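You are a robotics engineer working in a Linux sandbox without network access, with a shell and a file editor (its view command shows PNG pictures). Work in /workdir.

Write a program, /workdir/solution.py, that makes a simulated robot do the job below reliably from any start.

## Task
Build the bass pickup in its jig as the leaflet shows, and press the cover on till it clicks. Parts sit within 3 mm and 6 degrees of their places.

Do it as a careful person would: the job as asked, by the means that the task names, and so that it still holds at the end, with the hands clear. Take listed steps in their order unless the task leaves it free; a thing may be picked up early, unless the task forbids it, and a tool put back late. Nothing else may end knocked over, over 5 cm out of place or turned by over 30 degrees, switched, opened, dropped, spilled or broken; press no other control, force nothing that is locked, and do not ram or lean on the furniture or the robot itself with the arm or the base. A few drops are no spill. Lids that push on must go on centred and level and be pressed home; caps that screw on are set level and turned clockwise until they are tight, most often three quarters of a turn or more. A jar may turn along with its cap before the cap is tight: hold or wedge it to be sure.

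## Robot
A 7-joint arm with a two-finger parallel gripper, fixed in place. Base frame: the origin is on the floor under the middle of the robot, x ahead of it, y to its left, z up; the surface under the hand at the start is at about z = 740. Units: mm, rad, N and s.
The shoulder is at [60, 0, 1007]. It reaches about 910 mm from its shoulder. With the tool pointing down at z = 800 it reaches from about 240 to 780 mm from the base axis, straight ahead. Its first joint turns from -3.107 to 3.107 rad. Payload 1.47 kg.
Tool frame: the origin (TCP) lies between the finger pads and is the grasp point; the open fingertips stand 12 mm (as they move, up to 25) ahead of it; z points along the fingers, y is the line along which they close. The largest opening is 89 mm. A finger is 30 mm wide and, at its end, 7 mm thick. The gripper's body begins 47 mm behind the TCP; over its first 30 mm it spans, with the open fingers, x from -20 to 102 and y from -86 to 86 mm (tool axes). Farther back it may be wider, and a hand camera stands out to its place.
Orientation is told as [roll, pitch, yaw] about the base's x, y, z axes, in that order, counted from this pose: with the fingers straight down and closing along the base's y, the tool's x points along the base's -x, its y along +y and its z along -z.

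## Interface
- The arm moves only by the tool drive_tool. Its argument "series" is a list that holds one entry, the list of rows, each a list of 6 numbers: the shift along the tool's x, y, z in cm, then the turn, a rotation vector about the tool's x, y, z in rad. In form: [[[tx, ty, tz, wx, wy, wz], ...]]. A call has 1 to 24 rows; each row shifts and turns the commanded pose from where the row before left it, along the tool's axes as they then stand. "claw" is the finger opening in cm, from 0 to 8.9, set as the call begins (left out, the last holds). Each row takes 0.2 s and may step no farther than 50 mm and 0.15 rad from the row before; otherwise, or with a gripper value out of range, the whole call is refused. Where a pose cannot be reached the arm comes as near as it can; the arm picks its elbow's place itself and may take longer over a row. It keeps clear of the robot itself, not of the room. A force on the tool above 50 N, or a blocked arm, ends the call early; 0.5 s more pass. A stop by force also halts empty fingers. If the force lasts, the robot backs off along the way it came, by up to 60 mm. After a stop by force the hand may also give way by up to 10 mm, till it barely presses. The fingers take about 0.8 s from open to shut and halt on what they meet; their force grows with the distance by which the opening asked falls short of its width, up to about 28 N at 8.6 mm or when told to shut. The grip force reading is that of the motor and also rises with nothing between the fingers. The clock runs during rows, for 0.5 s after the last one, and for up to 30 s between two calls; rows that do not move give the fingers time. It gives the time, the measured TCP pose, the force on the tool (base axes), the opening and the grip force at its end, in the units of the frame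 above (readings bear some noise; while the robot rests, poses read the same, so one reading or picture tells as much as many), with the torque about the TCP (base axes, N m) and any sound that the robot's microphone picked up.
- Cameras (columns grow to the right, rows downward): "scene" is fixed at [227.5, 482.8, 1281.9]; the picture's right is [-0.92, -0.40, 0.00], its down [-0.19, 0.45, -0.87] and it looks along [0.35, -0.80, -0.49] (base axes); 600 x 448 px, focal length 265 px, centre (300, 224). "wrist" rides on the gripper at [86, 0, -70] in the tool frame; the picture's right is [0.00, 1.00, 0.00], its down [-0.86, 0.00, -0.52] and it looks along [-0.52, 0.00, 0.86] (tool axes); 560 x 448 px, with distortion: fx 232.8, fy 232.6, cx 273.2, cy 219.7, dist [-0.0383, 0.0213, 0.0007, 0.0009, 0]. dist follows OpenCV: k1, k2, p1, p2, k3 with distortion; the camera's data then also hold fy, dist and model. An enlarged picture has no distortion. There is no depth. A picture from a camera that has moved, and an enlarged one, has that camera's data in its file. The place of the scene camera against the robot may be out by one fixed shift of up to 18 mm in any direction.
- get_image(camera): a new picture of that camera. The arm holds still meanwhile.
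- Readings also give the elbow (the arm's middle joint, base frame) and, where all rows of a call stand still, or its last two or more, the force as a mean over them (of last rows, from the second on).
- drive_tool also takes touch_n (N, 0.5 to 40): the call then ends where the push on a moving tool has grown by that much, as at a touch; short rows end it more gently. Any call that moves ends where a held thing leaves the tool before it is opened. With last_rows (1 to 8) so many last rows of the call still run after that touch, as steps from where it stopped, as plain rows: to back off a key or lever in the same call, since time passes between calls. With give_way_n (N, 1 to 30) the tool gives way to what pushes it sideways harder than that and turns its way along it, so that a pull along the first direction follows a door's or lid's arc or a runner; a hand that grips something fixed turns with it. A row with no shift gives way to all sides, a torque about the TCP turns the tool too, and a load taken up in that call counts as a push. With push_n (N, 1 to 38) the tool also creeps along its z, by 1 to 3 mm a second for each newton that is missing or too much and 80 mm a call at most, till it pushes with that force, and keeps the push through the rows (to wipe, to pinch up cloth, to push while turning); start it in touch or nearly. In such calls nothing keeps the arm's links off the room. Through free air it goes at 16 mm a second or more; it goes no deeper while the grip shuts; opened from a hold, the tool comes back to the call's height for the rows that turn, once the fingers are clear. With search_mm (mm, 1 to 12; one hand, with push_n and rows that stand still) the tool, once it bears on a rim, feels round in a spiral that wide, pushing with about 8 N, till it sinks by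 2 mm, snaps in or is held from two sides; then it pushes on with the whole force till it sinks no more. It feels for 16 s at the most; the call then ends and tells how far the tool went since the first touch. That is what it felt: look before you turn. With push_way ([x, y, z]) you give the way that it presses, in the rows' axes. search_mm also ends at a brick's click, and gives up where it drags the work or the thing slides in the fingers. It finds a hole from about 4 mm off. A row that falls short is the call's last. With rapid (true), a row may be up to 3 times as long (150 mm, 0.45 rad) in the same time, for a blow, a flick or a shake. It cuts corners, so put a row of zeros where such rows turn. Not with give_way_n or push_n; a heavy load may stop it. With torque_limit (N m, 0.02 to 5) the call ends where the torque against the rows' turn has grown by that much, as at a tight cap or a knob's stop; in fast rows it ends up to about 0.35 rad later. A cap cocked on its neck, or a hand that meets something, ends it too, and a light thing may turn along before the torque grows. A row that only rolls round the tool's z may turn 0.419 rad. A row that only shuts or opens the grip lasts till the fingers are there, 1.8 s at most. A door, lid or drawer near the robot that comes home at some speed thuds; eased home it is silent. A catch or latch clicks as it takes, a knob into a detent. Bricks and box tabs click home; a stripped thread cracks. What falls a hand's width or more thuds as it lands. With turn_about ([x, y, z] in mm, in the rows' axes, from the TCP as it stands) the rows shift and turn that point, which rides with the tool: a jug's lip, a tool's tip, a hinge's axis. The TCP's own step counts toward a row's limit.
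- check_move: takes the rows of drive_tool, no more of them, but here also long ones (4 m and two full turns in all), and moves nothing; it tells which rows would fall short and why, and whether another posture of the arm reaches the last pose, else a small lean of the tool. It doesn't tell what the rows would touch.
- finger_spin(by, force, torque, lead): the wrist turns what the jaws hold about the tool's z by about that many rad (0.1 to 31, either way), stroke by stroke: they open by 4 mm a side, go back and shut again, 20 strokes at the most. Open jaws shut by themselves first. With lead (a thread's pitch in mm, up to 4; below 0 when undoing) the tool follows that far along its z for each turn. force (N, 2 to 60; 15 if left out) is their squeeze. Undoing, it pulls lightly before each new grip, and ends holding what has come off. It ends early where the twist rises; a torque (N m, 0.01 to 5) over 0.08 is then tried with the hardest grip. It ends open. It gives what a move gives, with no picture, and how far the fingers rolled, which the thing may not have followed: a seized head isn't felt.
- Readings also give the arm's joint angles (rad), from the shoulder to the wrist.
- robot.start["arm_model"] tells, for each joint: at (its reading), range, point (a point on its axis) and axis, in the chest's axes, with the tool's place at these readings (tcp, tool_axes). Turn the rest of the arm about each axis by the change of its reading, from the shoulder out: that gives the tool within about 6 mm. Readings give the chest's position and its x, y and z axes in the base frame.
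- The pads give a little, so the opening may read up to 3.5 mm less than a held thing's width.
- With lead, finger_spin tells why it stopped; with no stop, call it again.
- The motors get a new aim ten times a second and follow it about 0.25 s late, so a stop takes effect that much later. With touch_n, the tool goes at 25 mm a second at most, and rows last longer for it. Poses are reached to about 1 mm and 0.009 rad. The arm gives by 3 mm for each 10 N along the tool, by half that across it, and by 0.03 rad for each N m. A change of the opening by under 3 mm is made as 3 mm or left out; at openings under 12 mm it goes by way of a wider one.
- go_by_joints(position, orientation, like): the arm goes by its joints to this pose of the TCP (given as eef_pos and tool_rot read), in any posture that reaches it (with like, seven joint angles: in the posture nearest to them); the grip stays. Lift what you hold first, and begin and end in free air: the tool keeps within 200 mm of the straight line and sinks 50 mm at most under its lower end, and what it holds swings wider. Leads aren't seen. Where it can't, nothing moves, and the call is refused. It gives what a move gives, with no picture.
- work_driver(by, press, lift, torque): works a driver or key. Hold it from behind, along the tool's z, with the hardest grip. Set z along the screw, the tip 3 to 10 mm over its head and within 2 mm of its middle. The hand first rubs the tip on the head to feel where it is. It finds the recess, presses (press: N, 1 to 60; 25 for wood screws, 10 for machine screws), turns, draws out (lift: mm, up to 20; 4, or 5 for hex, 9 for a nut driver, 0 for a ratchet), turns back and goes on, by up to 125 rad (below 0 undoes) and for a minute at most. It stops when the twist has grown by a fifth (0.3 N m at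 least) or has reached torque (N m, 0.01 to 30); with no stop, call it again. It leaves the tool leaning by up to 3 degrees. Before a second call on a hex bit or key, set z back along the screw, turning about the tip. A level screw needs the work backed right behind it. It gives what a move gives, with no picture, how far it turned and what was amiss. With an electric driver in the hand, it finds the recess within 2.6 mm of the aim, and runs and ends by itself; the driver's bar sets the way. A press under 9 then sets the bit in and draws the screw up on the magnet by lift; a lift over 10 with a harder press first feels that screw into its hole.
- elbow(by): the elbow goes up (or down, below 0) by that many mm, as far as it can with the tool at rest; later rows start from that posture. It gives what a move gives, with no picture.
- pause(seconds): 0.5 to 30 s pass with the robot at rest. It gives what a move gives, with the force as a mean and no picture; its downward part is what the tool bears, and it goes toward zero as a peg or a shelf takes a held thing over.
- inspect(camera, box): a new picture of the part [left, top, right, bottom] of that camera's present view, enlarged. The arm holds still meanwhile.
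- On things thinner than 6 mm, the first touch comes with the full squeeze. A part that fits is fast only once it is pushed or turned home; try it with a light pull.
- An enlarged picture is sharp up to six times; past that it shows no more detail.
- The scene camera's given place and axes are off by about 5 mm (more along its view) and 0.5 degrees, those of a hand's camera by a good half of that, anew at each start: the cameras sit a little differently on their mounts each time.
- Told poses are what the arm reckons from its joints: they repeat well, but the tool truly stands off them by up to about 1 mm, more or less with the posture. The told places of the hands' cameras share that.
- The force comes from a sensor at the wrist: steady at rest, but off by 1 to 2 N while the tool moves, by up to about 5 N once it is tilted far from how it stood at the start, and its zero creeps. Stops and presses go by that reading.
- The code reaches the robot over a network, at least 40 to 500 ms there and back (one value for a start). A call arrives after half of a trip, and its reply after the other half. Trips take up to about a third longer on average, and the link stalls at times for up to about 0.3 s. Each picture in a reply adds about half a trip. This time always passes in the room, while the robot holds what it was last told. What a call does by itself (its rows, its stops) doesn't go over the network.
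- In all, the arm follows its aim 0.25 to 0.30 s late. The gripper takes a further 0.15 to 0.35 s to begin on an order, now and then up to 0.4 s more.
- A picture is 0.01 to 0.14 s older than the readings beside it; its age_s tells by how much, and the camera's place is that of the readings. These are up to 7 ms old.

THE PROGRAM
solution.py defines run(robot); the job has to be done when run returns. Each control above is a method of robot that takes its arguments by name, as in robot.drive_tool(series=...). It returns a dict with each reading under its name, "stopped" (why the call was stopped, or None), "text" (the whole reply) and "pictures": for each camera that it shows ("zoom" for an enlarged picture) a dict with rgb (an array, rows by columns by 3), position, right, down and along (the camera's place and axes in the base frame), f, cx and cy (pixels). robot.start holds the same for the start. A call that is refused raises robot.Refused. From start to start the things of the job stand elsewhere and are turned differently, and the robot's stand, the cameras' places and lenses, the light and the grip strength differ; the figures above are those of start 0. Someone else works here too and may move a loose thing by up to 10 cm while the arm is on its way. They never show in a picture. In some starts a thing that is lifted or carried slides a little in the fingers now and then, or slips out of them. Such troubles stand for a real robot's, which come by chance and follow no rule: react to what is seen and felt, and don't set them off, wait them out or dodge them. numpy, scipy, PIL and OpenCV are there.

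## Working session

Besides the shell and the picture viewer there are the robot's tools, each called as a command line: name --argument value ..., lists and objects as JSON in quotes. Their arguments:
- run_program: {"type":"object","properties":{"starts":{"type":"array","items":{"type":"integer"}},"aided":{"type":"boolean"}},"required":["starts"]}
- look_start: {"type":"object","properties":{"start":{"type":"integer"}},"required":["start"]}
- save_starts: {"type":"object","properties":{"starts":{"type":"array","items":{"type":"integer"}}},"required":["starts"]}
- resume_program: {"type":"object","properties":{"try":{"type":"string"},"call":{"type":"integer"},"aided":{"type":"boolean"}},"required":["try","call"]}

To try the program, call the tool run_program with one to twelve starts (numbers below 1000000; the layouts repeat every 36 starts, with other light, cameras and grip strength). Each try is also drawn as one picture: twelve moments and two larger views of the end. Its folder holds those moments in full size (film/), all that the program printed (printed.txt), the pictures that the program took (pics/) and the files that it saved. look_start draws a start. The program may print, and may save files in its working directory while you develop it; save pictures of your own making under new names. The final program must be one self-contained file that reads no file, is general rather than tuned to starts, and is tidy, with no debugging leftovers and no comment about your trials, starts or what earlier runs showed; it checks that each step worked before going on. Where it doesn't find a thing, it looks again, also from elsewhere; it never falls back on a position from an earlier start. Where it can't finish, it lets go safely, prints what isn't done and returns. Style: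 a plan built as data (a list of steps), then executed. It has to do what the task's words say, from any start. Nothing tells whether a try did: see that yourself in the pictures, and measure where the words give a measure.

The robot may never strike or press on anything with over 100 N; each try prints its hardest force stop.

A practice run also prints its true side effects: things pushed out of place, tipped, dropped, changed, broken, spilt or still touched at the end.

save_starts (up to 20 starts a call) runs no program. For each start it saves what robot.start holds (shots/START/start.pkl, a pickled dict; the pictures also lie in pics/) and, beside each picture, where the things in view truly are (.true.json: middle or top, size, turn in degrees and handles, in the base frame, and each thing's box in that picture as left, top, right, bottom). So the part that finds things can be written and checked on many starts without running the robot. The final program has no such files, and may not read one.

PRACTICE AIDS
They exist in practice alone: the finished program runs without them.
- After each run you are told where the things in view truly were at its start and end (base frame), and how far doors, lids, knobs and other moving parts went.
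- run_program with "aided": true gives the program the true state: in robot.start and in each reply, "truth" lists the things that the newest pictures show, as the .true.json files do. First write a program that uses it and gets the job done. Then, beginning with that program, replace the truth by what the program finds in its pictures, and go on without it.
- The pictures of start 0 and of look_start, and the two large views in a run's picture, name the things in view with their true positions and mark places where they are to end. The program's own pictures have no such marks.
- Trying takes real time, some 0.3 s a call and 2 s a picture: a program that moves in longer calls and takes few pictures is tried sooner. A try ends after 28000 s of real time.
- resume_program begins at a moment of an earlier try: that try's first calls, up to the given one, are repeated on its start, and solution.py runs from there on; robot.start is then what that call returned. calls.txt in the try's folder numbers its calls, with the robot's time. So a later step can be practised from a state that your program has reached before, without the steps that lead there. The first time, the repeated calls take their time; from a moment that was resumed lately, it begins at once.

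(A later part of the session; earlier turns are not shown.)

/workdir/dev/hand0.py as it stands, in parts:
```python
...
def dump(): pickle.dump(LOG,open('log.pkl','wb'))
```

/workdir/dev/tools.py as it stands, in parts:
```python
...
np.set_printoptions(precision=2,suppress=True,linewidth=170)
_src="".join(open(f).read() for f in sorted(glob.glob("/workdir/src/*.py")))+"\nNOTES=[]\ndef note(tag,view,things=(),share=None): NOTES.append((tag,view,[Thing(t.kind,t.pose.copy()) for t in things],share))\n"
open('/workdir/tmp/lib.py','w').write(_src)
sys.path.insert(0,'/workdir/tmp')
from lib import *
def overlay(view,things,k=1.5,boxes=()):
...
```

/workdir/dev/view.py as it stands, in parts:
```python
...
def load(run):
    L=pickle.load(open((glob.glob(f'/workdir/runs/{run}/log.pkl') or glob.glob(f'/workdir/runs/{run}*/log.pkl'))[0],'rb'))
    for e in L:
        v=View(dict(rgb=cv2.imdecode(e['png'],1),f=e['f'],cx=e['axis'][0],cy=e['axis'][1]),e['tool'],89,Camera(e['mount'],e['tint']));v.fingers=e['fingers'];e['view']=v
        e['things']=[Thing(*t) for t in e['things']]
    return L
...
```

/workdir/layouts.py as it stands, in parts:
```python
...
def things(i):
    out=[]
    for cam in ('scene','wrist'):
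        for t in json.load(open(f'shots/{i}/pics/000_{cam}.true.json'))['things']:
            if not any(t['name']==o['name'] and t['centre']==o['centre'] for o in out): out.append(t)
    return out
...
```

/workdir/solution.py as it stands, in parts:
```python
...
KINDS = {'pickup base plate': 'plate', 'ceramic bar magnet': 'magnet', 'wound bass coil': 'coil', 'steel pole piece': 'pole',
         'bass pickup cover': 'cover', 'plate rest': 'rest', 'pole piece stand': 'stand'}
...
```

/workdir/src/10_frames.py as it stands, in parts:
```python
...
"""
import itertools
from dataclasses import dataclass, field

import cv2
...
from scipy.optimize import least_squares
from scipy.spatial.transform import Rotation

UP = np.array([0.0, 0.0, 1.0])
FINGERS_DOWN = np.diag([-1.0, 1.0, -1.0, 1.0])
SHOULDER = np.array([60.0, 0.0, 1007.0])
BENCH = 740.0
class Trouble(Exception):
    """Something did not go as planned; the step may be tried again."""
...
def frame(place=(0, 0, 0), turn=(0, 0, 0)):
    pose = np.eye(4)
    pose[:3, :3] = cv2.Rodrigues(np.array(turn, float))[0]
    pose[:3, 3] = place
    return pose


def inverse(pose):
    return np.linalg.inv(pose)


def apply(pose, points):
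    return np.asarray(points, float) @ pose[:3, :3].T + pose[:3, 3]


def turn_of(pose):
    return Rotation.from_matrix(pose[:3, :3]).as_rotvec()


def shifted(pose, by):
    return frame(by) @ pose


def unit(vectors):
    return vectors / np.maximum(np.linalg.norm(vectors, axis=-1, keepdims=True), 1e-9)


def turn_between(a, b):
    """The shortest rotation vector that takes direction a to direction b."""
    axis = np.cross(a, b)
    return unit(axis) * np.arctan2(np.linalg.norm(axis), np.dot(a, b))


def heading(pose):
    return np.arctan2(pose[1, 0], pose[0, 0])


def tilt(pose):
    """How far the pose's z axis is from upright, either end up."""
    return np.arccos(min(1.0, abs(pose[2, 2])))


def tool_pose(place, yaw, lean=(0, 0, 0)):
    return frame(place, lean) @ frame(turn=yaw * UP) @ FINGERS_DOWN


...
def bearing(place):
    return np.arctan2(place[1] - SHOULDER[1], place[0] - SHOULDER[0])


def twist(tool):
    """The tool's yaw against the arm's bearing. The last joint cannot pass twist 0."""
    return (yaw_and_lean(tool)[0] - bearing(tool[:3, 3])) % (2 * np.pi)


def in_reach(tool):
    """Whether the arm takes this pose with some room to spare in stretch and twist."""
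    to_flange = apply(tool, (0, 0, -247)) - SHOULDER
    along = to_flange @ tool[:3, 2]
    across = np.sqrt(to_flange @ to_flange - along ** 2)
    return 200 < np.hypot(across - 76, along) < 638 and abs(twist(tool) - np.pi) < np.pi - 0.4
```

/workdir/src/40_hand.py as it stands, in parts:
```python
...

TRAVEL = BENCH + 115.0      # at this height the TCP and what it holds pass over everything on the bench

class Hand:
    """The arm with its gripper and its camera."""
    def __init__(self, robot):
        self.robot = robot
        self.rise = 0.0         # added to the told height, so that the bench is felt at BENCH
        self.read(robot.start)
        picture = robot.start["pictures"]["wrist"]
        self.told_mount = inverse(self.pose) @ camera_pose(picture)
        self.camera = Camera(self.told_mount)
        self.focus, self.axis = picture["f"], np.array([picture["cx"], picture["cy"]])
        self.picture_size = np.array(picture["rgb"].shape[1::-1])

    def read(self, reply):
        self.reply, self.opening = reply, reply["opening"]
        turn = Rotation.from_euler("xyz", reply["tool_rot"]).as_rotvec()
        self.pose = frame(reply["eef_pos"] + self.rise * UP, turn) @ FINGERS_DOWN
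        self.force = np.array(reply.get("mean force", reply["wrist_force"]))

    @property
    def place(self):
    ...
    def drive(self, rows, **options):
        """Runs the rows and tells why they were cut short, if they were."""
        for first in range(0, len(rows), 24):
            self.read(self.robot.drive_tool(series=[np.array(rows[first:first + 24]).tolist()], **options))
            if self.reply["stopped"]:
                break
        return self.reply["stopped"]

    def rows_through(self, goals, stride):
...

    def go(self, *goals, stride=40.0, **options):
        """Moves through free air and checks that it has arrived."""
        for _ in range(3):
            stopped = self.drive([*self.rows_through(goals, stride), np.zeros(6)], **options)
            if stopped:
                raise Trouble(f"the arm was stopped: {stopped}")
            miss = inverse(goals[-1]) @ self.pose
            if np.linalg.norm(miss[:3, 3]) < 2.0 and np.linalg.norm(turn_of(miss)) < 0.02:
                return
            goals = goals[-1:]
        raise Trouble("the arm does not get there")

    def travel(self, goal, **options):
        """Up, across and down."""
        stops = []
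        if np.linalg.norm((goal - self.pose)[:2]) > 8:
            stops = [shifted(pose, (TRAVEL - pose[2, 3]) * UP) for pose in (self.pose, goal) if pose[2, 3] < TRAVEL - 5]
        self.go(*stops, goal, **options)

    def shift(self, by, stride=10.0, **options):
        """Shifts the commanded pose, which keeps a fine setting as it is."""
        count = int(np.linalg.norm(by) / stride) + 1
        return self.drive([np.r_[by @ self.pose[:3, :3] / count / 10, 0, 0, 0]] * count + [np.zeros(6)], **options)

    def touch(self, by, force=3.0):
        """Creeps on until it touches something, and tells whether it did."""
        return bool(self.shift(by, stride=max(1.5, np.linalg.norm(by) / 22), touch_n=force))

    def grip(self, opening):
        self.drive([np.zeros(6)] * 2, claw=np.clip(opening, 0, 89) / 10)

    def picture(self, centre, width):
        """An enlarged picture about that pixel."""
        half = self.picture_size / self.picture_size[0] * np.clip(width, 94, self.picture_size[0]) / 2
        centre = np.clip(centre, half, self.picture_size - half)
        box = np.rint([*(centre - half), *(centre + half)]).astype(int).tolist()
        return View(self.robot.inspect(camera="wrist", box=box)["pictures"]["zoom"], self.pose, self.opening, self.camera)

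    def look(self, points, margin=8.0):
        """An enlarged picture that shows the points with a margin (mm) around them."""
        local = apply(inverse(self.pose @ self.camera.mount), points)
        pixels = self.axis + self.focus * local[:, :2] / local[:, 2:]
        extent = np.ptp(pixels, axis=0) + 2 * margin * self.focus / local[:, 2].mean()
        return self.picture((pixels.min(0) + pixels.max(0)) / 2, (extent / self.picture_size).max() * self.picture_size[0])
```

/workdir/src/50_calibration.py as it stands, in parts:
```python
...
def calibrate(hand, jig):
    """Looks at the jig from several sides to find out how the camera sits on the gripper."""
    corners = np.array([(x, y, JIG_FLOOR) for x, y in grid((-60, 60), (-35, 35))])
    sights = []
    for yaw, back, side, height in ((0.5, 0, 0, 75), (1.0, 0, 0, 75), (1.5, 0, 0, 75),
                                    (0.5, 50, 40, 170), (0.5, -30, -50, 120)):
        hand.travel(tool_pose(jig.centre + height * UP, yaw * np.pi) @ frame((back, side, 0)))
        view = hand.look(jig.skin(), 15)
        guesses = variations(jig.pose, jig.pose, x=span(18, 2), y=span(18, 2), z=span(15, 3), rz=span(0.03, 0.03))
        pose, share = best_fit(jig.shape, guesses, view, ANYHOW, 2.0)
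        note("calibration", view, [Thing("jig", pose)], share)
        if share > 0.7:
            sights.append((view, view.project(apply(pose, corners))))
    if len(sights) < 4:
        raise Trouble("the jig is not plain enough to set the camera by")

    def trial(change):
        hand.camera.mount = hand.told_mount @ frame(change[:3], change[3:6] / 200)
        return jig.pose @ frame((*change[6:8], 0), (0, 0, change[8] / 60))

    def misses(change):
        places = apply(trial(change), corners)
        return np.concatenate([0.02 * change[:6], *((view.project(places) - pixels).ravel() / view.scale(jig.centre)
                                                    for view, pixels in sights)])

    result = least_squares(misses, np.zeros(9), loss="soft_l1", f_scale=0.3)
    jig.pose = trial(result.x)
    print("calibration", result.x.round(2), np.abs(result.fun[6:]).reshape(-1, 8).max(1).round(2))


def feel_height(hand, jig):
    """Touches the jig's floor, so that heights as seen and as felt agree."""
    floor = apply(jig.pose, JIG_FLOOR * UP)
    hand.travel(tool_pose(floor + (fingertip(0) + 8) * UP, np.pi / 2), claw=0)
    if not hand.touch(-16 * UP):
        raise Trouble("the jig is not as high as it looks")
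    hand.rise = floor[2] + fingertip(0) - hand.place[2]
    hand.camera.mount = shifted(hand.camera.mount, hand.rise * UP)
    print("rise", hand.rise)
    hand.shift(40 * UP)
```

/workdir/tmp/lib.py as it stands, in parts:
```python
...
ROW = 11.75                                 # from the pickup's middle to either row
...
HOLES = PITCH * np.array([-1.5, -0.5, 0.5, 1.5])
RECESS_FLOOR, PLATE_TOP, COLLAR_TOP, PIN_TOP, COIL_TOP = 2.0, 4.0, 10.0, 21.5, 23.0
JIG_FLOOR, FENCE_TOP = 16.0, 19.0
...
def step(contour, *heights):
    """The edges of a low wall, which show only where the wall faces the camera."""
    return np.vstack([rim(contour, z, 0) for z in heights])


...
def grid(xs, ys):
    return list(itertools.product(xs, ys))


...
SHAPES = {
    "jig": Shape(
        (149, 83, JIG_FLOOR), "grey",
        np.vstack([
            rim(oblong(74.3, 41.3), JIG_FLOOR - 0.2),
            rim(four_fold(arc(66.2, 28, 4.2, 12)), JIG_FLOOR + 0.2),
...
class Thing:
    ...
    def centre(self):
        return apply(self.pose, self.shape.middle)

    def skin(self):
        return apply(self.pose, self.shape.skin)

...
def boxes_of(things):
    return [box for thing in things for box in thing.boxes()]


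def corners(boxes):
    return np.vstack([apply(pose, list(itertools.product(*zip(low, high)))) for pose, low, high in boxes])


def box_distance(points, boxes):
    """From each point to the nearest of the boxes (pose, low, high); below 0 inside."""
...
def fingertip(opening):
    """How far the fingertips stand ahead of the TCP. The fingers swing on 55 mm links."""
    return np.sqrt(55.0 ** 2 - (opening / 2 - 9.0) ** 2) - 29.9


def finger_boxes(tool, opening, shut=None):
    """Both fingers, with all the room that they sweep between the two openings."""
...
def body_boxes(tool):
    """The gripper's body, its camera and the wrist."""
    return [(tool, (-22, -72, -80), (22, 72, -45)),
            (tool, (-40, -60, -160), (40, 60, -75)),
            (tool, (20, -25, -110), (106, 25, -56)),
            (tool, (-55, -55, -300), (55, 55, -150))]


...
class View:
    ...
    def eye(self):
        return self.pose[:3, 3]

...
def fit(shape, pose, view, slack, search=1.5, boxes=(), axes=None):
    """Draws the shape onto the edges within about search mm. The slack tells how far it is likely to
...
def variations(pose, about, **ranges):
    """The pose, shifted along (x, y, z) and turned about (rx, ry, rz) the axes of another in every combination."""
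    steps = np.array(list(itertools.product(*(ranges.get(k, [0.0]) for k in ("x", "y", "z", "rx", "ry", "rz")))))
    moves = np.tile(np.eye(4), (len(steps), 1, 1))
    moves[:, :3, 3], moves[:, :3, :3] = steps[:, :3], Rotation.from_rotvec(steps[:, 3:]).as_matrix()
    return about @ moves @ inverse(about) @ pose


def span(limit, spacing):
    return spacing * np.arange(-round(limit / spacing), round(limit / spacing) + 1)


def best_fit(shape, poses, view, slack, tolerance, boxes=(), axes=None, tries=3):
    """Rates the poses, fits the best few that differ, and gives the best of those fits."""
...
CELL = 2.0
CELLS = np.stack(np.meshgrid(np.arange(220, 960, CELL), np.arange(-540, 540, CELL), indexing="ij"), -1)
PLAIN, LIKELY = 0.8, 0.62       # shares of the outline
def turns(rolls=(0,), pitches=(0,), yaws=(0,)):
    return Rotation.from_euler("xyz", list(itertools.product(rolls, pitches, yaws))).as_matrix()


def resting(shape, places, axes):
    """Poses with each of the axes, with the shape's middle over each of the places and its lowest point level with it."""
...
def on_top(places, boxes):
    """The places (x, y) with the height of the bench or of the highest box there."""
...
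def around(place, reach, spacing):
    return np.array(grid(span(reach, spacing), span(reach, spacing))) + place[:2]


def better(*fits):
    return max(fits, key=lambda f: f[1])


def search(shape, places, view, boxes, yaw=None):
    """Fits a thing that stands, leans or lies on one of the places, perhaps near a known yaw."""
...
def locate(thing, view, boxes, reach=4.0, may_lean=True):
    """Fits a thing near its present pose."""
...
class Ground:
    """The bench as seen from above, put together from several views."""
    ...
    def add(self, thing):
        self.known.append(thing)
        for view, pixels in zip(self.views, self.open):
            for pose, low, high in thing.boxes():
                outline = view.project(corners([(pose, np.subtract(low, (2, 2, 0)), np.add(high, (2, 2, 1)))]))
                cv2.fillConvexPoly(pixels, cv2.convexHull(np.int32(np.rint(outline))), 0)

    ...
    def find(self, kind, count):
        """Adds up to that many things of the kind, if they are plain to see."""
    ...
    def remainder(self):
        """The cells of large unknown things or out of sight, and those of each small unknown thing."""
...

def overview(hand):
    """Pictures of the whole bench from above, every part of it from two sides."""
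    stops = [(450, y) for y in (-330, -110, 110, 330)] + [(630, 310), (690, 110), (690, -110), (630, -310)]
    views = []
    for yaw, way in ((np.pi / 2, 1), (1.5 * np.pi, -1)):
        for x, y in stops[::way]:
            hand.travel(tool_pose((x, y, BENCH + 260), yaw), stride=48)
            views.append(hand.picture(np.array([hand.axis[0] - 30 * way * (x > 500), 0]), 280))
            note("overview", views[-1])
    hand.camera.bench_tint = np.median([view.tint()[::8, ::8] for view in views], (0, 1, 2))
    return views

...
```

View /workdir/tmp/a.png

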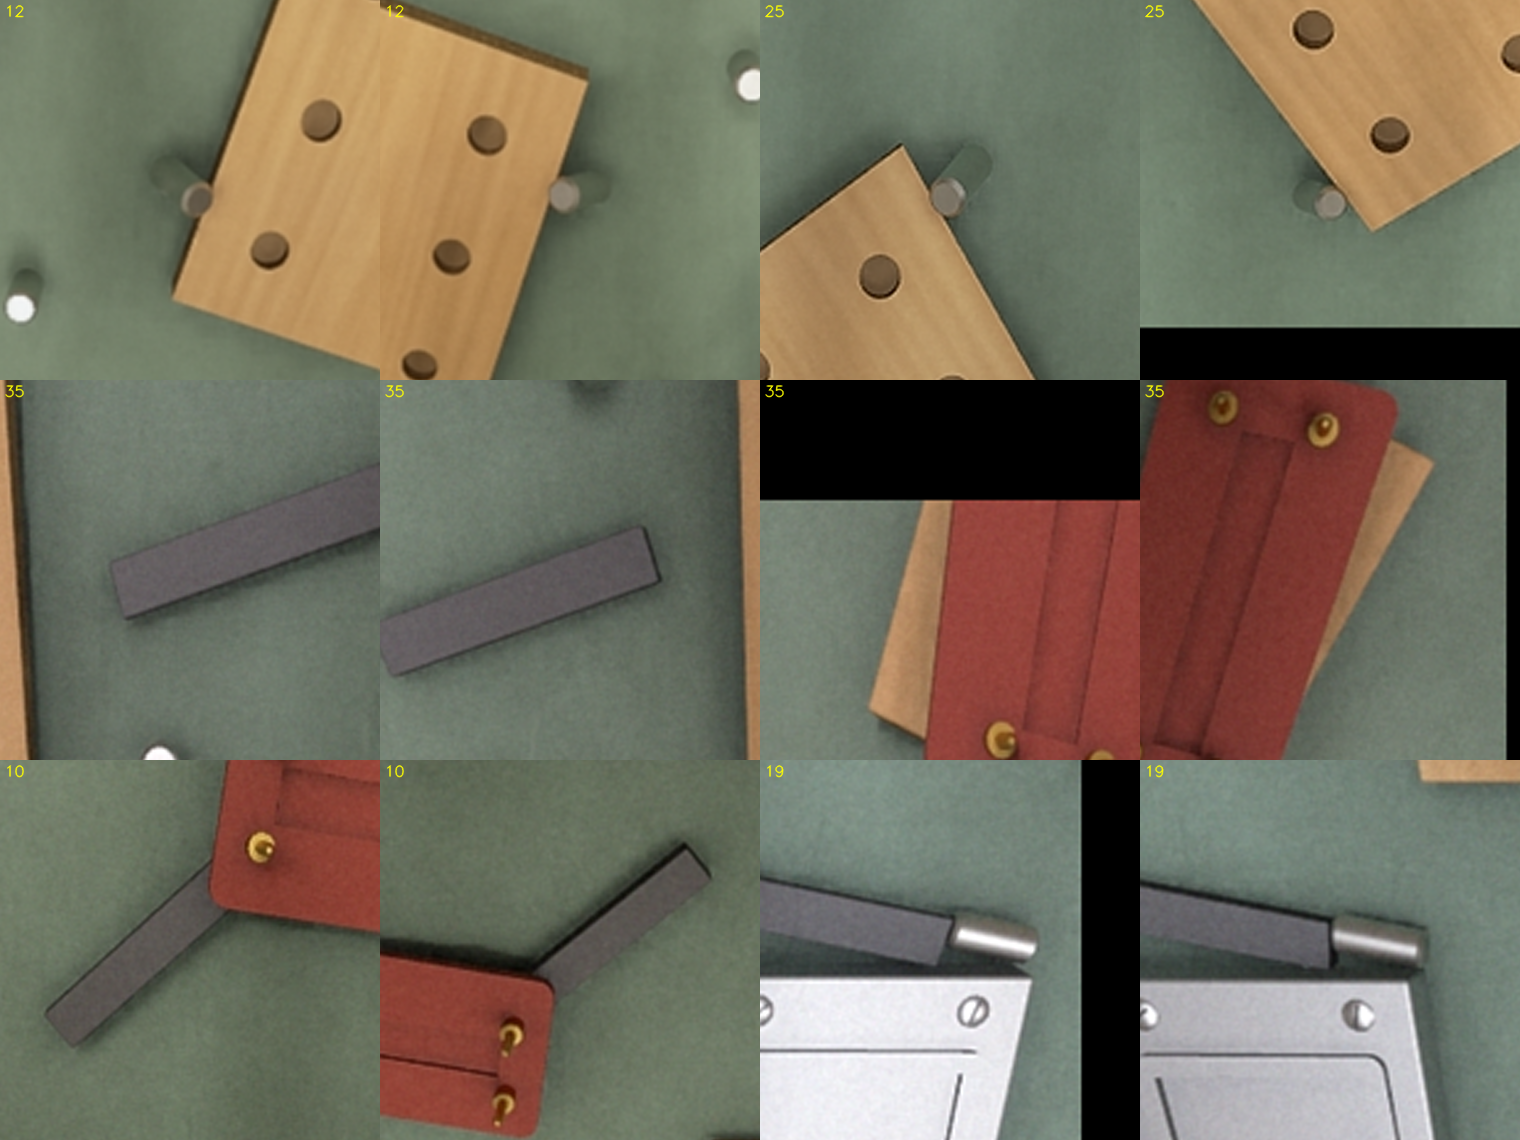

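```bash
cd /workdir && cat > src/55_survey.py <<'E'


# ---------------------------------------------------------------- the bench

STOCK = {"stand": 1, "cover": 1, "plate": 1, "rest": 1, "coil": 2, "magnet": 1, "pole": 8}


def overview(hand):
    """Pictures of the whole bench from above, every part of it from two sides."""
    stops = [(450, y) for y in (-330, -110, 110, 330)] + [(630, 310), (690, 110), (690, -110), (630, -310)]
    views = []
    for yaw, way in ((np.pi / 2, 1), (1.5 * np.pi, -1)):
        for x, y in stops[::way]:
            hand.travel(tool_pose((x, y, BENCH + 260), yaw), stride=48, within=40)
            views.append(hand.picture(np.array([hand.axis[0] - 30 * way * (x > 500), 0]), 280))
            note("overview", views[-1])
    hand.camera.bench_tint = np.median([view.tint()[::8, ::8] for view in views], (0, 1, 2))
    return views


class Bench:
    """What stands where."""

    def __init__(self, hand):
        self.hand, self.jig, self.things = hand, None, []
        self.clutter = np.empty((0, 3))     # points on top of all else that is in the way
        self.patches = []                   # cells of small things that are not recognised
        self.sound = False                  # all has been as expected since the last survey
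        self.fresh = False                  # nothing has been moved since the last survey

    def loose(self, kind):
        return [thing for thing in self.things if thing.kind == kind and not thing.placed]

    def missing(self, kind):
        return STOCK[kind] - sum(thing.kind == kind for thing in self.things)

    def others(self, thing):
        return [other for other in self.things if other is not thing]

    def survey(self, wanted):
        """Finds everything anew, and takes more pains over poles and the wanted kind."""
        views = overview(self.hand)
        if self.jig is None:
            self.jig = set_up(self.hand, Ground(views))
        ground = Ground(views, [self.jig, *(thing for thing in self.things if thing.placed)])
        self.things = ground.known
        for kind in STOCK:
            ground.find(kind, self.missing(kind))
        self.chart(ground)
        for kind in dict.fromkeys((wanted, "pole")):
            self.hunt(kind, ground)
        self.chart(ground)
        self.sound = self.fresh = True
        say("survey", " ".join(f"{t.kind}({t.centre[0]:.0f},{t.centre[1]:.0f},{np.degrees(tilt(t.pose)):.0f})" for t in self.things if not t.placed))

    def chart(self, ground):
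        """Takes large unknown things to rise as steeply as the leaflet, and small ones to be low."""
        large, self.patches = ground.remainder()
        heights = np.where(large, 30 + 1.75 * CELL * ndimage.distance_transform_edt(large), 11.0 * sum(self.patches))
        points = np.dstack([CELLS, BENCH + heights])
        self.clutter = np.vstack([points[::2, ::2][large[::2, ::2]], points[(heights > 0) & ~large]])

    def hunt(self, kind, ground):
        """Takes close looks for missing things: at unknown patches, then on top of other things."""
        shape = SHAPES[kind]
        spacing = 2.0 if shape.round else 3.0
        areas = [around(CELLS[cells].mean(0), np.ptp(CELLS[cells], axis=0).max() / 4 + 10, spacing) for cells in self.patches[:8]]
        for thing in sorted(self.things, key=lambda t: t.shape.size[0] * t.shape.size[1]):
            if not thing.placed and not thing.shape.round:
                length, width = thing.shape.size[:2]
                areas.append(apply(thing.pose, [(*p, 0) for p in grid(span(length / 2, spacing), span(width / 2, spacing))])[:, :2])
        for area in areas:
            if self.missing(kind) and (thing := self.examine(kind, area)):
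                ground.add(thing)

    def examine(self, kind, area):
        """Looks from two sides for a thing of the kind whose middle is in the area."""
        boxes = boxes_of(self.things)
        places = on_top(area, boxes)
        view = self.look_down(places, np.pi / 2, SHAPES[kind].size[0] / 2 + 10)
        pose, share = search(SHAPES[kind], places, view, boxes)
        thing = Thing(kind, pose)
        note("examine", view, [thing], share)
        if share < 0.4 or box_distance(thing.centre[None], boxes)[0] < 1:
            return None
        thing.pose, share = locate(thing, view, boxes)
        view = self.look_down(thing.skin(), 1.25 * np.pi, 15)
        pose, second = locate(thing, view, boxes)
        note("second look", view, [Thing(kind, pose)], second)
        say("examine", kind, show(thing.pose), round(share, 2), show(pose), round(second, 2))
        if min(share, second) > LIKELY and np.linalg.norm(apply(pose, thing.shape.middle) - thing.centre) < 5:
            thing.pose = better((thing.pose, share), (pose, second))[0]
            return thing
        return None

    def look_down(self, points, turn, margin):
        """A close picture of the points, with the tool at that twist."""
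        place = (points.min(0) + points.max(0)) / 2
        place[2] = TRAVEL
        place[:2] = SHOULDER[:2] + (place - SHOULDER)[:2] * np.clip(np.hypot(*(place - SHOULDER)[:2]), 290, 680) / np.hypot(*(place - SHOULDER)[:2])
        self.hand.travel(tool_pose(place, bearing(place) + turn), claw=8.9, within=20)
        return self.hand.look(points, margin)

    def free_spots(self, thing):
        """Places within easy reach that lie far from everything, the roomiest first."""
        spots = np.array(grid(range(360, 641, 20), range(-380, 301, 20)), float)
        taken = np.vstack([self.clutter, *(other.skin() for other in self.others(thing))])
        room = KDTree(taken[:, :2]).query(spots)[0]
        merit = np.minimum(room, 110) - 0.05 * np.linalg.norm(spots - self.jig.centre[:2], axis=1)
        return [(*spots[i], BENCH) for i in np.argsort(-merit)[:60:6]]
E
cat > src/60_grasps.py <<'E'


# ---------------------------------------------------------------- choosing a grasp

@dataclass
class Handling:
    depth: float        # how far the fingertips reach down the part's sides
    spare: float        # how much wider than the part the fingers open
    offset: float       # how far off its middle ...
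    pitch: float        # ... and how slanted it may be held when it goes into its seat
    hover: float        # height over the seat for the last look


HANDLING = {
    "plate": Handling(4.0, 7, 3.5, 0.04, 12),
    "magnet": Handling(5.7, 10, 19, 0.3, 12),
    "coil": Handling(7.0, 10, 23, 0.3, 16),
    "pole": Handling(9.5, 10, 8, 0.16, 25),
    "cover": Handling(12.0, 10, 25, 0.3, 28),
}


@dataclass
class Grasp:
    tool: np.ndarray
    way: np.ndarray     # the direction in which the tool comes in
    opening: float
    width: float
    to_floor: bool      # the fingertips go on until they touch what the thing lies on
    cost: float


def attitude(thing):
    """The pose of the thing's middle with its axes renamed so that z is nearest to upright, and its size along them."""
    axes, size = thing.pose[:3, :3], np.array(thing.shape.size)
    if thing.shape.round and tilt(thing.pose) > 1.1:
        side = unit(np.cross(UP, axes[:, 2]))
        axes, size = np.column_stack([axes[:, 2], side, np.cross(axes[:, 2], side)]), size[::-1]
    elif not thing.shape.round and abs(axes[2, 1]) > abs(axes[2, 2]):
        axes, size = axes[:, (0, 2, 1)] * (1, -1, 1), size[[0, 2, 1]]
    pose = frame(thing.centre)
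    pose[:3, :3] = axes if axes[2, 2] > 0 else axes * (1, -1, -1)
    return pose, size


def squeezed(thing, tool):
    """The thing's pose in the tool frame, once the pads have centred and squared it."""
    hold = inverse(tool) @ thing.pose @ frame(thing.shape.middle)
    axes, closing = hold[:3, :3], np.array([0.0, 1.0, 0.0])
    if thing.shape.round and abs(axes[1, 2]) < 0.7:
        along = unit(axes[:, 2] * (1, 0, 1))
        axes = np.column_stack([np.cross(closing, along), closing, along])
    across = axes[:, np.abs(axes[1]).argmax()]
    axes = frame(turn=turn_between(across * np.sign(across[1]), closing))[:3, :3] @ axes
    hold[:3, :3] = max((axes * flip for flip in thing.shape.flips), key=lambda a: np.diag(a) @ (-0.1, 0.1, -1))
    hold[1, 3] = 0
    return hold @ frame(-thing.shape.middle)


def fit_for_seat(kind, hold):
    """Whether a part that is held like this can go straight into its seat."""
    handling, size = HANDLING[kind], SHAPES[kind].size
    tips = apply(inverse(hold), (0, 0, fingertip(size[1])))
    return (abs(hold[1, 1]) > 0.95 and -hold[2, 2] > np.cos(handling.pitch) and abs(tips[0]) < handling.offset
            and size[2] - tips[2] < handling.depth + (1.0 if kind == "plate" else 3.0))


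def grasps(thing):
    """All ways to take the thing that are within reach, whatever stands around it."""
    middle, size = attitude(thing)
    handling = HANDLING[thing.kind]
    standing, lying = thing.shape.round and size[2] > size[0], thing.shape.round and size[2] < size[0]
    propped = tilt(middle) > 0.05
    to_floor = lying or thing.kind == "plate" and not propped
    depth = size[2] if to_floor else 6.0 if thing.kind == "plate" else handling.depth
    floor = thing.skin()[:, 2].min() + (0 if to_floor else 1.0)
    for spin in np.arange(0, 2 * np.pi, np.pi / (12 if standing else 2)):
        length, width = size[:2] if abs(np.cos(spin)) > 0.5 else size[1::-1]
        if width > 80:
            continue
        offsets = span(8, 4) if length < 15 else span(length / 2 + 3, 6)
        slants = grid(span(0.28, 0.07), span(0 if to_floor or size[2] < 9 else 0.21, 0.07))
        choices = [(offset, pitch, roll) for offset in offsets for pitch, roll in slants]
        if lying and length > width:
            choices.append((length / 2 - 6.2, np.pi / 3, 0))
        for offset, pitch, roll in choices:
            corner = np.array([-15 * np.sign(pitch) * (length > 15), 0, fingertip(width)])      # the fingertips' lowest
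            lead = 0 if pitch > 1 else 9 * np.sign(pitch) * (length > 15)
            tool = (middle @ frame(turn=spin * UP) @ frame((offset + lead, 0, size[2] / 2 - depth), (roll, pitch, 0))
                    @ FINGERS_DOWN @ frame(-corner))
            tips = apply(tool, [(x, y, fingertip(width)) for x, y in grid((-15, 15), (-width / 2 - 10, width / 2 + 10))])
            tool = shifted(tool, max(0, floor - tips[:, 2].min()) * UP)
            if in_reach(tool) and in_reach(shifted(tool, (TRAVEL - tool[2, 3]) * UP)):
                cost = abs(offset) / min(length / 2, 20) + 5 * abs(pitch) + 10 * abs(roll) + 0.1 * abs(twist(tool) - np.pi / 2)
                if pitch > 1:
                    cost = 0.1 * abs(twist(tool) - np.pi / 2)
                elif not fit_for_seat(thing.kind, squeezed(thing, tool)):
                    cost += 3
                for spare in (handling.spare, 5):
                    yield Grasp(tool, -middle[:3, 2], width + spare, width, to_floor, cost + 0.5 * (spare == 5))


def room(tool, opening, shut, points):
    """How near the hand comes to the points. The body counts as 4 mm larger than it is."""
    points = points[np.linalg.norm(points - tool[:3, 3], axis=1) < 320]
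    near = points[np.linalg.norm(points - tool[:3, 3], axis=1) < 95]
    return min(box_distance(near, finger_boxes(tool, opening, shut)).min(initial=99),
               box_distance(points[::3], body_boxes(tool)).min(initial=99) - 4)


def bears_on(other, thing):
    """Whether the other thing would be upset when the thing is lifted."""
    middle, size = attitude(thing)
    if other.shape.round:
        over = (middle, -size / 2 - 1.5, size / 2 + (1.5, 1.5, 30))
    else:
        over = (middle, size / 2 * (-1, -1, 1) + (1, 1, -1.5), size / 2 + (-1, -1, 30))
    return other.centre[2] > thing.centre[2] + 1 and box_distance(other.skin(), [over]).min() < 0


def choose_grasp(bench, thing, keep=(), failed=()):
    """The best grasp, and the parts that have to be moved away before it."""
    others = bench.others(thing)
    movable = [other for other in others if other.kind in HANDLING and not other.placed and other not in keep]
    fixed = np.vstack([bench.clutter, *(other.skin() for other in others if other not in movable)])
    skins = {other: other.skin() for other in movable if np.linalg.norm(other.centre - thing.centre) < 220}
    on_it = {other for other in skins if bears_on(other, thing)}
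    best, least = None, np.inf
    for grasp in sorted(grasps(thing), key=lambda g: g.cost):
        if grasp.cost + 4 * len(on_it) >= least:
            break
        hand = shifted(grasp.tool, -1.5 * grasp.way), grasp.opening, grasp.width
        if (free := room(*hand, fixed)) < 0.7:
            continue
        rooms = {other: room(*hand, skin) for other, skin in skins.items()}
        in_way = on_it | {other for other in rooms if rooms[other] < 1.2}
        free = min([free, *(rooms[other] for other in rooms if other not in in_way)])
        cost = (grasp.cost + 4 * len(in_way) + 0.4 * max(0, 5 - free)
                + 2 * sum(np.abs(grasp.tool - tool)[:3].max() < 3 and np.abs(grasp.tool - tool)[:3, :3].max() < 0.06 for tool in failed))
        if cost < least:
            best, least = (grasp, [other for other in skins if other in in_way]), cost
    if best is None:
        raise Trouble(f"there is no room to take the {thing.kind}")
    return best


def choose_parking(bench, thing, hold):
    """A pose on a free spot in which the held thing can be let go: upright if that can be, else flat as it is held."""
    points = np.vstack([bench.clutter, *(other.skin() for other in bench.others(thing))])
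    width = np.abs(hold[1, :3]) @ thing.shape.size
    flat = inverse(attitude(Thing(thing.kind, FINGERS_DOWN @ hold))[0]) @ FINGERS_DOWN @ hold
    for axes in (np.eye(3), flat[:3, :3]):
        for spot in bench.free_spots(thing):
            for turn in (0.5, 0.75, 1, 1.5, 0):
                pose = resting(thing.shape, [spot], turns(yaws=(bearing(spot) + turn * np.pi,)) @ axes)[0]
                tool = pose @ inverse(hold)
                if (tool[2, 2] < -0.4 and in_reach(tool) and room(tool, width + 10, width, points) > 6
                        and corners(body_boxes(tool))[:, 2].min() > BENCH + 8):
                    return pose
    raise Trouble(f"there is no room to put the {thing.kind} down")
E
cat > src/70_work.py <<'E'


# ---------------------------------------------------------------- moving parts

class Worker:
    """Takes parts, carries them and sets them down."""

    def __init__(self, robot):
        self.hand = Hand(robot)
        self.bench = Bench(self.hand)
        self.held = self.hold = None    # the thing in the fingers and its pose in the tool frame
        self.failed = []                # tool poses of grasps that came to nothing

    @property
    def held_width(self):
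        return np.abs(self.hold[1, :3]) @ self.held.shape.size

    def check_grip(self):
        if abs(self.hand.opening - self.held_width + 0.5) > 2.5:
            kind, self.held = self.held.kind, None
            raise Trouble(f"the {kind} is not in the fingers")

    def fetch(self, thing, keep=()):
        """Moves away what hinders, checks from close by where the thing is, and takes it."""
        hand, bench = self.hand, self.bench
        seen_from = None
        for _ in range(8):
            grasp, in_way = choose_grasp(bench, thing, keep, self.failed)
            if in_way and seen_from is not None:
                self.fetch(in_way[0], (*keep, thing))
                self.park()
                seen_from = None
            elif seen_from is not None and np.abs(turn_of(inverse(seen_from) @ grasp.tool)).max() < 0.3:
                return self.take(thing, grasp)
            else:
                seen_from = grasp.tool
                hand.travel(shifted(grasp.tool, 45 * UP), claw=grasp.opening / 10, within=8)
                self.look_at(thing)
        raise Trouble(f"the {thing.kind} is hemmed in")

    def look_at(self, thing):
        view = self.hand.look(thing.skin(), 14)
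        boxes = boxes_of(self.bench.others(thing))
        pose, share = locate(thing, view, boxes)
        note("look", view, [Thing(thing.kind, pose)], share)
        say("look", thing.kind, show(pose), round(share, 2), "moved", (pose - thing.pose)[:3, 3])
        if share < LIKELY:
            raise Trouble(f"the {thing.kind} is not where it was")
        thing.pose = pose

    def take(self, thing, grasp):
        hand = self.hand
        self.failed.append(grasp.tool)
        self.bench.fresh = False
        hand.go(shifted(grasp.tool, -(attitude(thing)[1][2] / 2 + 16) * grasp.way), claw=grasp.opening / 10)
        hand.touch(grasp.tool[:3, 3] + 4 * grasp.to_floor * grasp.way - hand.place)
        short = (grasp.tool[:3, 3] - hand.place) @ grasp.way
        say("down", f"cost {grasp.cost:.1f} lean {np.degrees(tilt(grasp.tool)):.0f} twist {twist(grasp.tool):.1f} open {grasp.opening:.0f}", hand.place - grasp.tool[:3, 3], hand.force)
        if short > 1.8:
            raise Trouble(f"the fingers do not get down beside the {thing.kind}")
        self.held, self.hold = thing, squeezed(thing, hand.pose)
        hand.grip(0)
        say("grip", hand.opening, hand.force)
        self.check_grip()
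        hand.shift(-25 * grasp.way)
        self.check_grip()
        self.failed.pop()

    def hover(self, goal, height):
        """Carries the held thing to that height over the goal and sees how it sits in the fingers."""
        hand, thing = self.hand, self.held
        hand.travel(shifted(goal, height * UP) @ inverse(self.hold), stride=25)
        self.check_grip()
        thing.pose = hand.pose @ self.hold
        view = hand.look(thing.skin(), 12)
        slack = (3, 0.3, 0.7, 0.01, 0.03, 0.01)
        pose, share = fit(thing.shape, thing.pose, view, slack, 1.5, axes=hand.pose)
        if share < PLAIN:
            slid = variations(thing.pose, hand.pose @ frame((0, 0, 20)), x=span(12, 1.2), z=span(7, 1), ry=span(0.36, 0.04))
            other = best_fit(thing.shape, slid, view, slack, 1.0, view.fingers, hand.pose)
            if other[1] > share + 0.08:
                pose, share = other
        note("hover", view, [Thing(thing.kind, pose)], share)
        say("hover", thing.kind, round(share, 2), "slid", (inverse(hand.pose) @ pose - self.hold)[:3, 3], turn_of(inverse(thing.pose) @ pose) * 1000)
        if share > 0.5:
            thing.pose, self.hold = pose, inverse(hand.pose) @ pose

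    def release(self, spare):
        thing = self.held
        thing.pose = self.hand.pose @ self.hold
        self.hand.grip(self.held_width + spare)
        self.held = None
        self.hand.shift(45 * UP)

    def park(self):
        """Sets the held thing down on a free spot."""
        hand, thing = self.hand, self.held
        self.hover(choose_parking(self.bench, thing, self.hold), 20)
        goal = choose_parking(self.bench, thing, self.hold)
        aim = goal @ inverse(self.hold)
        hand.go(shifted(aim, 10 * UP))
        hand.touch(aim[:3, 3] - 5 * UP - hand.place, 2.0)
        say("park", thing.kind, show(goal), hand.place - aim[:3, 3], hand.force)
        self.check_grip()
        self.release(10)
        thing.pose = goal

    def seat(self, goal, ledge):
        """Lowers the held part into its seat, as far as the fingertips get above the ledge (a height).
        Tells whether it was let go there."""
        hand, thing = self.hand, self.held
        handling = HANDLING[thing.kind]
        for _ in range(3):
            self.hover(goal, handling.hover)
            if not fit_for_seat(thing.kind, self.hold):
                return False
            aim = goal @ inverse(self.hold)
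            hand.go(shifted(aim, handling.hover * UP))
            fall = max(0.0, ledge - corners(finger_boxes(aim, self.held_width))[:, 2].min())
            hand.touch(aim[:3, 3] + (fall - 2) * UP - hand.place)
            enough = aim[2, 3] + fall + (2.0 if fall or thing.kind == "cover" else 0.9)
            say("touch", hand.place - aim[:3, 3], f"fall {fall:.1f}", hand.force)
            self.check_grip()
            if hand.place[2] > enough:
                hand.drive([np.zeros(6)] * 2, push_n=8, search_mm=2)
                say("search", hand.place - aim[:3, 3], hand.force)
                self.check_grip()
            if hand.place[2] < enough + 0.5:
                self.release(min(8, handling.spare))
                return True
            hand.shift((aim[2, 3] + handling.hover - hand.place[2]) * UP)
        raise Trouble(f"the {thing.kind} does not go into its seat")

    def press(self, place, opening, force):
        """Presses on that place with the fingertips, and tells how much higher it then is."""
        hand = self.hand
        aim = tool_pose(place + fingertip(opening) * UP, heading(self.bench.jig.pose))
        hand.travel(shifted(aim, 18 * UP), claw=opening / 10)
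        if hand.touch(aim[:3, 3] - 3 * UP - hand.place):
            hand.drive([np.zeros(6)] * 6, push_n=force)
        higher = hand.place[2] - aim[2, 3]
        say("press", force, round(higher, 2), hand.force, hand.clicked)
        hand.shift(45 * UP)
        return higher

    def recover(self):
        """Puts down what is still held and backs off."""
        hand = self.hand
        self.bench.sound = False
        if self.held:
            try:
                self.check_grip()
                self.park()
            except Trouble:
                self.lower()
        if hand.place[2] < TRAVEL - 10:
            hand.grip(hand.opening + 6)
            hand.shift((TRAVEL - hand.place[2]) * UP)

    def lower(self):
        """Sets the held thing down right where it is."""
        if self.held:
            self.hand.touch((BENCH - self.hand.place[2]) * UP)
            self.release(10)
E
cat > src/80_plan.py <<'E'


# ---------------------------------------------------------------- the plan

@dataclass
class Fit:
    """A part goes into its seat."""
    name: str
    kind: str
    seat: tuple             # from the middle of the plate's underside
    ledge: float = -99.0    # where the fingertips come to rest if the part has to drop the last bit

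    def goal(self, bench):
        plates = [thing.pose for thing in bench.things if thing.placed and thing.kind == "plate"]
        return (plates[0] if plates else bench.jig.pose @ frame(JIG_FLOOR * UP)) @ frame(self.seat)

    def do(self, worker):
        bench = worker.bench
        if not bench.sound or not bench.loose(self.kind):
            if bench.jig and self.is_done(worker):
                return
            bench.survey(self.kind)
        if not bench.loose(self.kind):
            raise Trouble(f"no {self.kind} is to be seen")
        goal = self.goal(bench)
        thing = easiest(bench, bench.loose(self.kind), worker.failed)
        for _ in range(4):
            worker.fetch(thing)
            if fit_for_seat(self.kind, worker.hold) and worker.seat(goal, goal[2, 3] - self.seat[2] + self.ledge):
                break
            worker.park()
        else:
            raise Trouble(f"the {self.kind} cannot be taken the right way")
        bench.things.remove(thing)
        if not self.is_done(worker):
            raise Trouble(f"the {self.kind} is not in its seat")

    def is_done(self, worker):
        """Looks whether the part is in its seat, and presses it home if it stands high."""
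        hand, bench = worker.hand, worker.bench
        goal, shape = self.goal(bench), SHAPES[self.kind]
        boxes = boxes_of(thing for thing in bench.things if thing.placed)
        for pressed in (False, True):
            hand.travel(tool_pose(apply(goal, (0, 0, shape.size[2] + 60)), heading(goal)), claw=4.0 if shape.round else 8.0, within=8)
            view = hand.look(apply(goal, shape.skin), 14)
            guesses = variations(goal, goal, x=span(1, 1), y=span(1, 1), z=np.arange(0, 14, 1.0))
            pose, share = best_fit(shape, guesses, view, (0.5, 0.5, 3, *[0.005 if shape.round else 0.05] * 3), 0.8, boxes)
            note("placed", view, [Thing(self.kind, pose)], share)
            misses = apply(inverse(goal) @ pose, shape.skin) - shape.skin
            say("placed", self.kind, round(share, 2), misses.mean(0), np.abs(misses).max(0))
            if share < LIKELY or np.abs(misses[:, :2]).max() > 2.2:
                return False
            if np.abs(misses[:, 2]).max() < 2.3:
                level = frame((*pose[:2, 3], goal[2, 3]), heading(pose) * UP)
                bench.things.append(Thing(self.kind, level, placed=True))
                return True
            if not pressed:
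                worker.press(apply(goal, shape.size[2] * UP), 0 if shape.round else 12, 6)
        return False


@dataclass
class Click:
    """The cover is pressed on until it clicks."""
    name: str

    def do(self, worker):
        cover = next(thing for thing in worker.bench.things if thing.placed and thing.kind == "cover")
        for along, force in ((0, 20), (0, 32), (25, 32), (-25, 32)):
            worker.press(apply(cover.pose, (along, 0, cover.shape.size[2])), 38, force)
            if worker.hand.clicked:
                return
        raise Trouble("the cover does not click")


def easiest(bench, things, failed):
    """The thing that takes the least to get at."""
    def effort(thing):
        try:
            grasp, in_way = choose_grasp(bench, thing, failed=failed)
        except Trouble:
            return np.inf
        return grasp.cost + 4 * len(in_way)
    return min(things, key=effort)


PLAN = [
    Fit("plate into the jig", "plate", (0, 0, 0)),
    Fit("magnet into the plate's recess", "magnet", (0, 0, RECESS_FLOOR)),
    Fit("far coil onto its pins", "coil", (0, -ROW, COLLAR_TOP)),
    Fit("near coil onto its pins", "coil", (0, ROW, COLLAR_TOP), COIL_TOP),
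    *(Fit(f"pole {number} into the {coil} coil", "pole", (x, y, PLATE_TOP), COIL_TOP)
      for coil, y in (("far", -ROW), ("near", ROW)) for number, x in enumerate(HOLES, 1)),
    Fit("cover over the coils", "cover", (0, 0, PLATE_TOP)),
    Click("press the cover till it clicks"),
]
TRIES = 6


def carry_out(step, worker):
    for _ in range(TRIES):
        try:
            step.do(worker)
            return True
        except Trouble as trouble:
            print(f"{step.name}: {trouble}")
            say("TROUBLE", step.name, trouble)
            with suppress(Trouble):
                worker.recover()
    return False


def run(robot):
    worker = Worker(robot)
    left = list(PLAN)
    while left and carry_out(left[0], worker):
        left.pop(0)
    with suppress(Trouble):
        worker.hand.shift(100 * UP, stride=25, claw=8.9)
    print("Not done: " + "; ".join(step.name for step in left) if left else "The pickup is built.")
E
python3 - <<'E'
from dev.sub import sub
sub('src/10_frames.py','import itertools\n','import itertools\nfrom contextlib import suppress\n')
sub('src/10_frames.py','from scipy.spatial.transform','from scipy.spatial import KDTree\nfrom scipy.spatial.transform')
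f='src/40_hand.py'
sub(f,"TRAVEL = BENCH + 115.0 ","TRAVEL = BENCH + 100.0 ")
sub(f,'''        self.read(robot.start)
''','''        self.clicked = False
        self.read(robot.start)
''')
sub(f,'''        self.force = np.array(reply.get("mean force", reply["wrist_force"]))
''','''        self.force = np.array(reply.get("mean force", reply["wrist_force"]))
        self.clicked |= "snap" in str(reply.get("heard"))
''')
sub(f,'''            self.read(self.robot.drive_tool(series=[np.array(rows[first:first + 24]).tolist()], **options))
''','''            try:
                self.read(self.robot.drive_tool(series=[np.array(rows[first:first + 24]).tolist()], **options))
            except self.robot.Refused as reason:
                raise Trouble(f"a move was refused: {reason}") from reason
''')
sub(f,"def go(self, *goals, stride=40.0, **options):","def go(self, *goals, stride=40.0, within=2.0, **options):")
sub(f,"< 2.0 and np.linalg.norm(turn_of(miss)) < 0.02:","< within and np.linalg.norm(turn_of(miss)) < within / 100:")
sub(f,'''            goals = goals[-1:]
''','''            say("miss", miss[:3, 3], turn_of(miss), self.reply["joint angles"], self.reply["text"][:200])
            goals = goals[-1:]
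''')
f='src/50_calibration.py'
sub(f,'''    corners = np.array([(x, y, JIG_FLOOR) for x, y in grid((-60, 60), (-35, 35))])
''','''    marks = np.array([(x, y, JIG_FLOOR) for x, y in grid((-60, 60), (-35, 35))])
''')
sub(f,"apply(pose, corners)","apply(pose, marks)"); sub(f,"apply(trial(change), corners)","apply(trial(change), marks)")
sub(f,'print("calibration"','say("calibration"'); sub(f,'print("rise"','say("rise"')
s=open(f).read()+'''

def set_up(hand, ground):
    """Finds the jig, with its y axis toward the robot, and sets the camera by it."""
    jig = next(ground.guesses("jig", 1, 0.4), None)
    if jig is None:
        raise Trouble("the jig is not to be seen")
    calibrate(hand, jig)
    feel_height(hand, jig)
    return jig
'''
open(f,'w').write(s)
E
cat > dev/hooks.py <<'E'


# ================================================================ dev hooks
import pickle, time as _time, traceback
np.set_printoptions(precision=1, suppress=True, linewidth=200)
LOG, TEXT, SPY = [], [], []
def show(T): return f"{T[:3,3]} yaw {np.degrees(heading(T)):.1f} tilt {np.degrees(tilt(T)):.1f}"
def note(tag, view, things=(), share=None):
    if tag == 'guess': return
    LOG.append(dict(tag=tag, png=cv2.imencode('.png', view.rgb)[1], f=view.focus, axis=view.axis, tool=view.tool, mount=view.camera.mount,
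                    tint=view.camera.bench_tint, fingers=view.fingers, things=[(t.kind, t.pose.copy()) for t in things], share=share))
def say(*a):
    TEXT.append(f"[{SPY[0].calls} p{len(LOG) - 1}] " + " ".join(str(x) for x in a))
    open('log.txt', 'a').write(TEXT[-1] + "\n")
class Spy:
    def __init__(self, robot):
        self.robot, self.start, self.Refused, self.calls = robot, robot.start, robot.Refused, 0
    def __getattr__(self, name):
        def call(**kw):
            self.calls += 1
            o = getattr(self.robot, name)(**kw)
            if o.get('heard') or (o.get('stopped') and 'touch_n' not in kw) or 'left the tool' in str(o.get('stopped')): say('EVENT', o.get('heard'), str(o.get('stopped'))[:90], o['eef_pos'])
            return o
        return call
_run, _Worker, WORKER = run, Worker, []
def Worker(robot):
    WORKER.append(_Worker(robot)); return WORKER[0]
def run(robot):
    SPY.append(Spy(robot)); t0 = _time.process_time()
    try: _run(SPY[0])
    finally:
        w = WORKER[0]; say('cpu', round(_time.process_time() - t0))
        pickle.dump(LOG, open('log.pkl', 'wb'))
        pickle.dump(dict(mount=w.hand.camera.mount, tint=w.hand.camera.bench_tint, jig=w.bench.jig and w.bench.jig.pose, truth=[]), open('more.pkl', 'wb'))
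E
python3 - <<'E'
from dev.sub import sub
sub('/workdir/dev/tools.py','NOTES=[]\\n','NOTES=[]\\ndef say(*a): print(*a)\\ndef show(T): return f\'{T[:3,3]} yaw {np.degrees(heading(T)):.1f} tilt {np.degrees(tilt(T)):.1f}\'\\n')
E
cat > dev/evalplan.py <<'E'
import sys,time; sys.path.insert(0,'/workdir')
from dev.evalfind import *
import layouts
def world(i):
    import os
    T=[t for t in layouts.things(i) if t['name'] in KINDS]
    if os.path.exists(f'/workdir/runs/014_start{i}/more.pkl') and i!=9: T=[t for t in pickle.load(open(f'/workdir/runs/014_start{i}/more.pkl','rb'))['truth'] if t['name'] in KINDS]
    b=Bench(None); b.things=[Thing(KINDS[t['name']],frame((*t['centre'][:2],t['foot_top_z'][0]),np.radians(t['yaw'])*UP)) for t in T if not t['tilt']]
    r=[t for t in b.things if t.kind=='rest' and abs(np.cos(heading(t.pose)))<.02]; s=[t for t in b.things if t.kind=='stand' and abs(np.cos(heading(t.pose)))<.02]
    p=s[0].pose[:3,3]+(39,-186,0) if s else r[0].pose[:3,3]+(64,159,0) if r else None
    if p is None: return None
    b.jig=Thing('jig',frame(p,np.pi/2*UP)); b.things.append(b.jig); return b
for i in map(int,sys.argv[1:]) if len(sys.argv)>1 else range(36):
    b=world(i); out=[]; t0=time.time()
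    if b is None: print(i,'no jig'); continue
    for kind in ('plate','magnet','coil','pole','cover'):
        while b.loose(kind):
            t=b.loose(kind)[0]
            try:
                g,w=choose_grasp(b,t)
                if g.cost>.7 or w:
                    h=squeezed(t,g.tool); out.append(f"{kind} c{g.cost:.1f} lean{np.degrees(tilt(g.tool)):.0f} x{h[0,3]:.0f} o{g.opening-g.width:.0f} {'' if fit_for_seat(kind,h) else 'REGRASP'}{[o.kind for o in w] or ''}")
                    if not fit_for_seat(kind,h): choose_parking(b,t,h)
            except Trouble as e: out.append(f'!!{e}')
            b.things.remove(t)
    print(i,f'{time.time()-t0:.0f}s',' | '.join(out))
E
python3 dev/evalplan.py 6 0 31
```

```text
6 44s 
0 49s 
31 59s !!there is no room to take the coil | cover c1.4 lean8 x0 o10 
```

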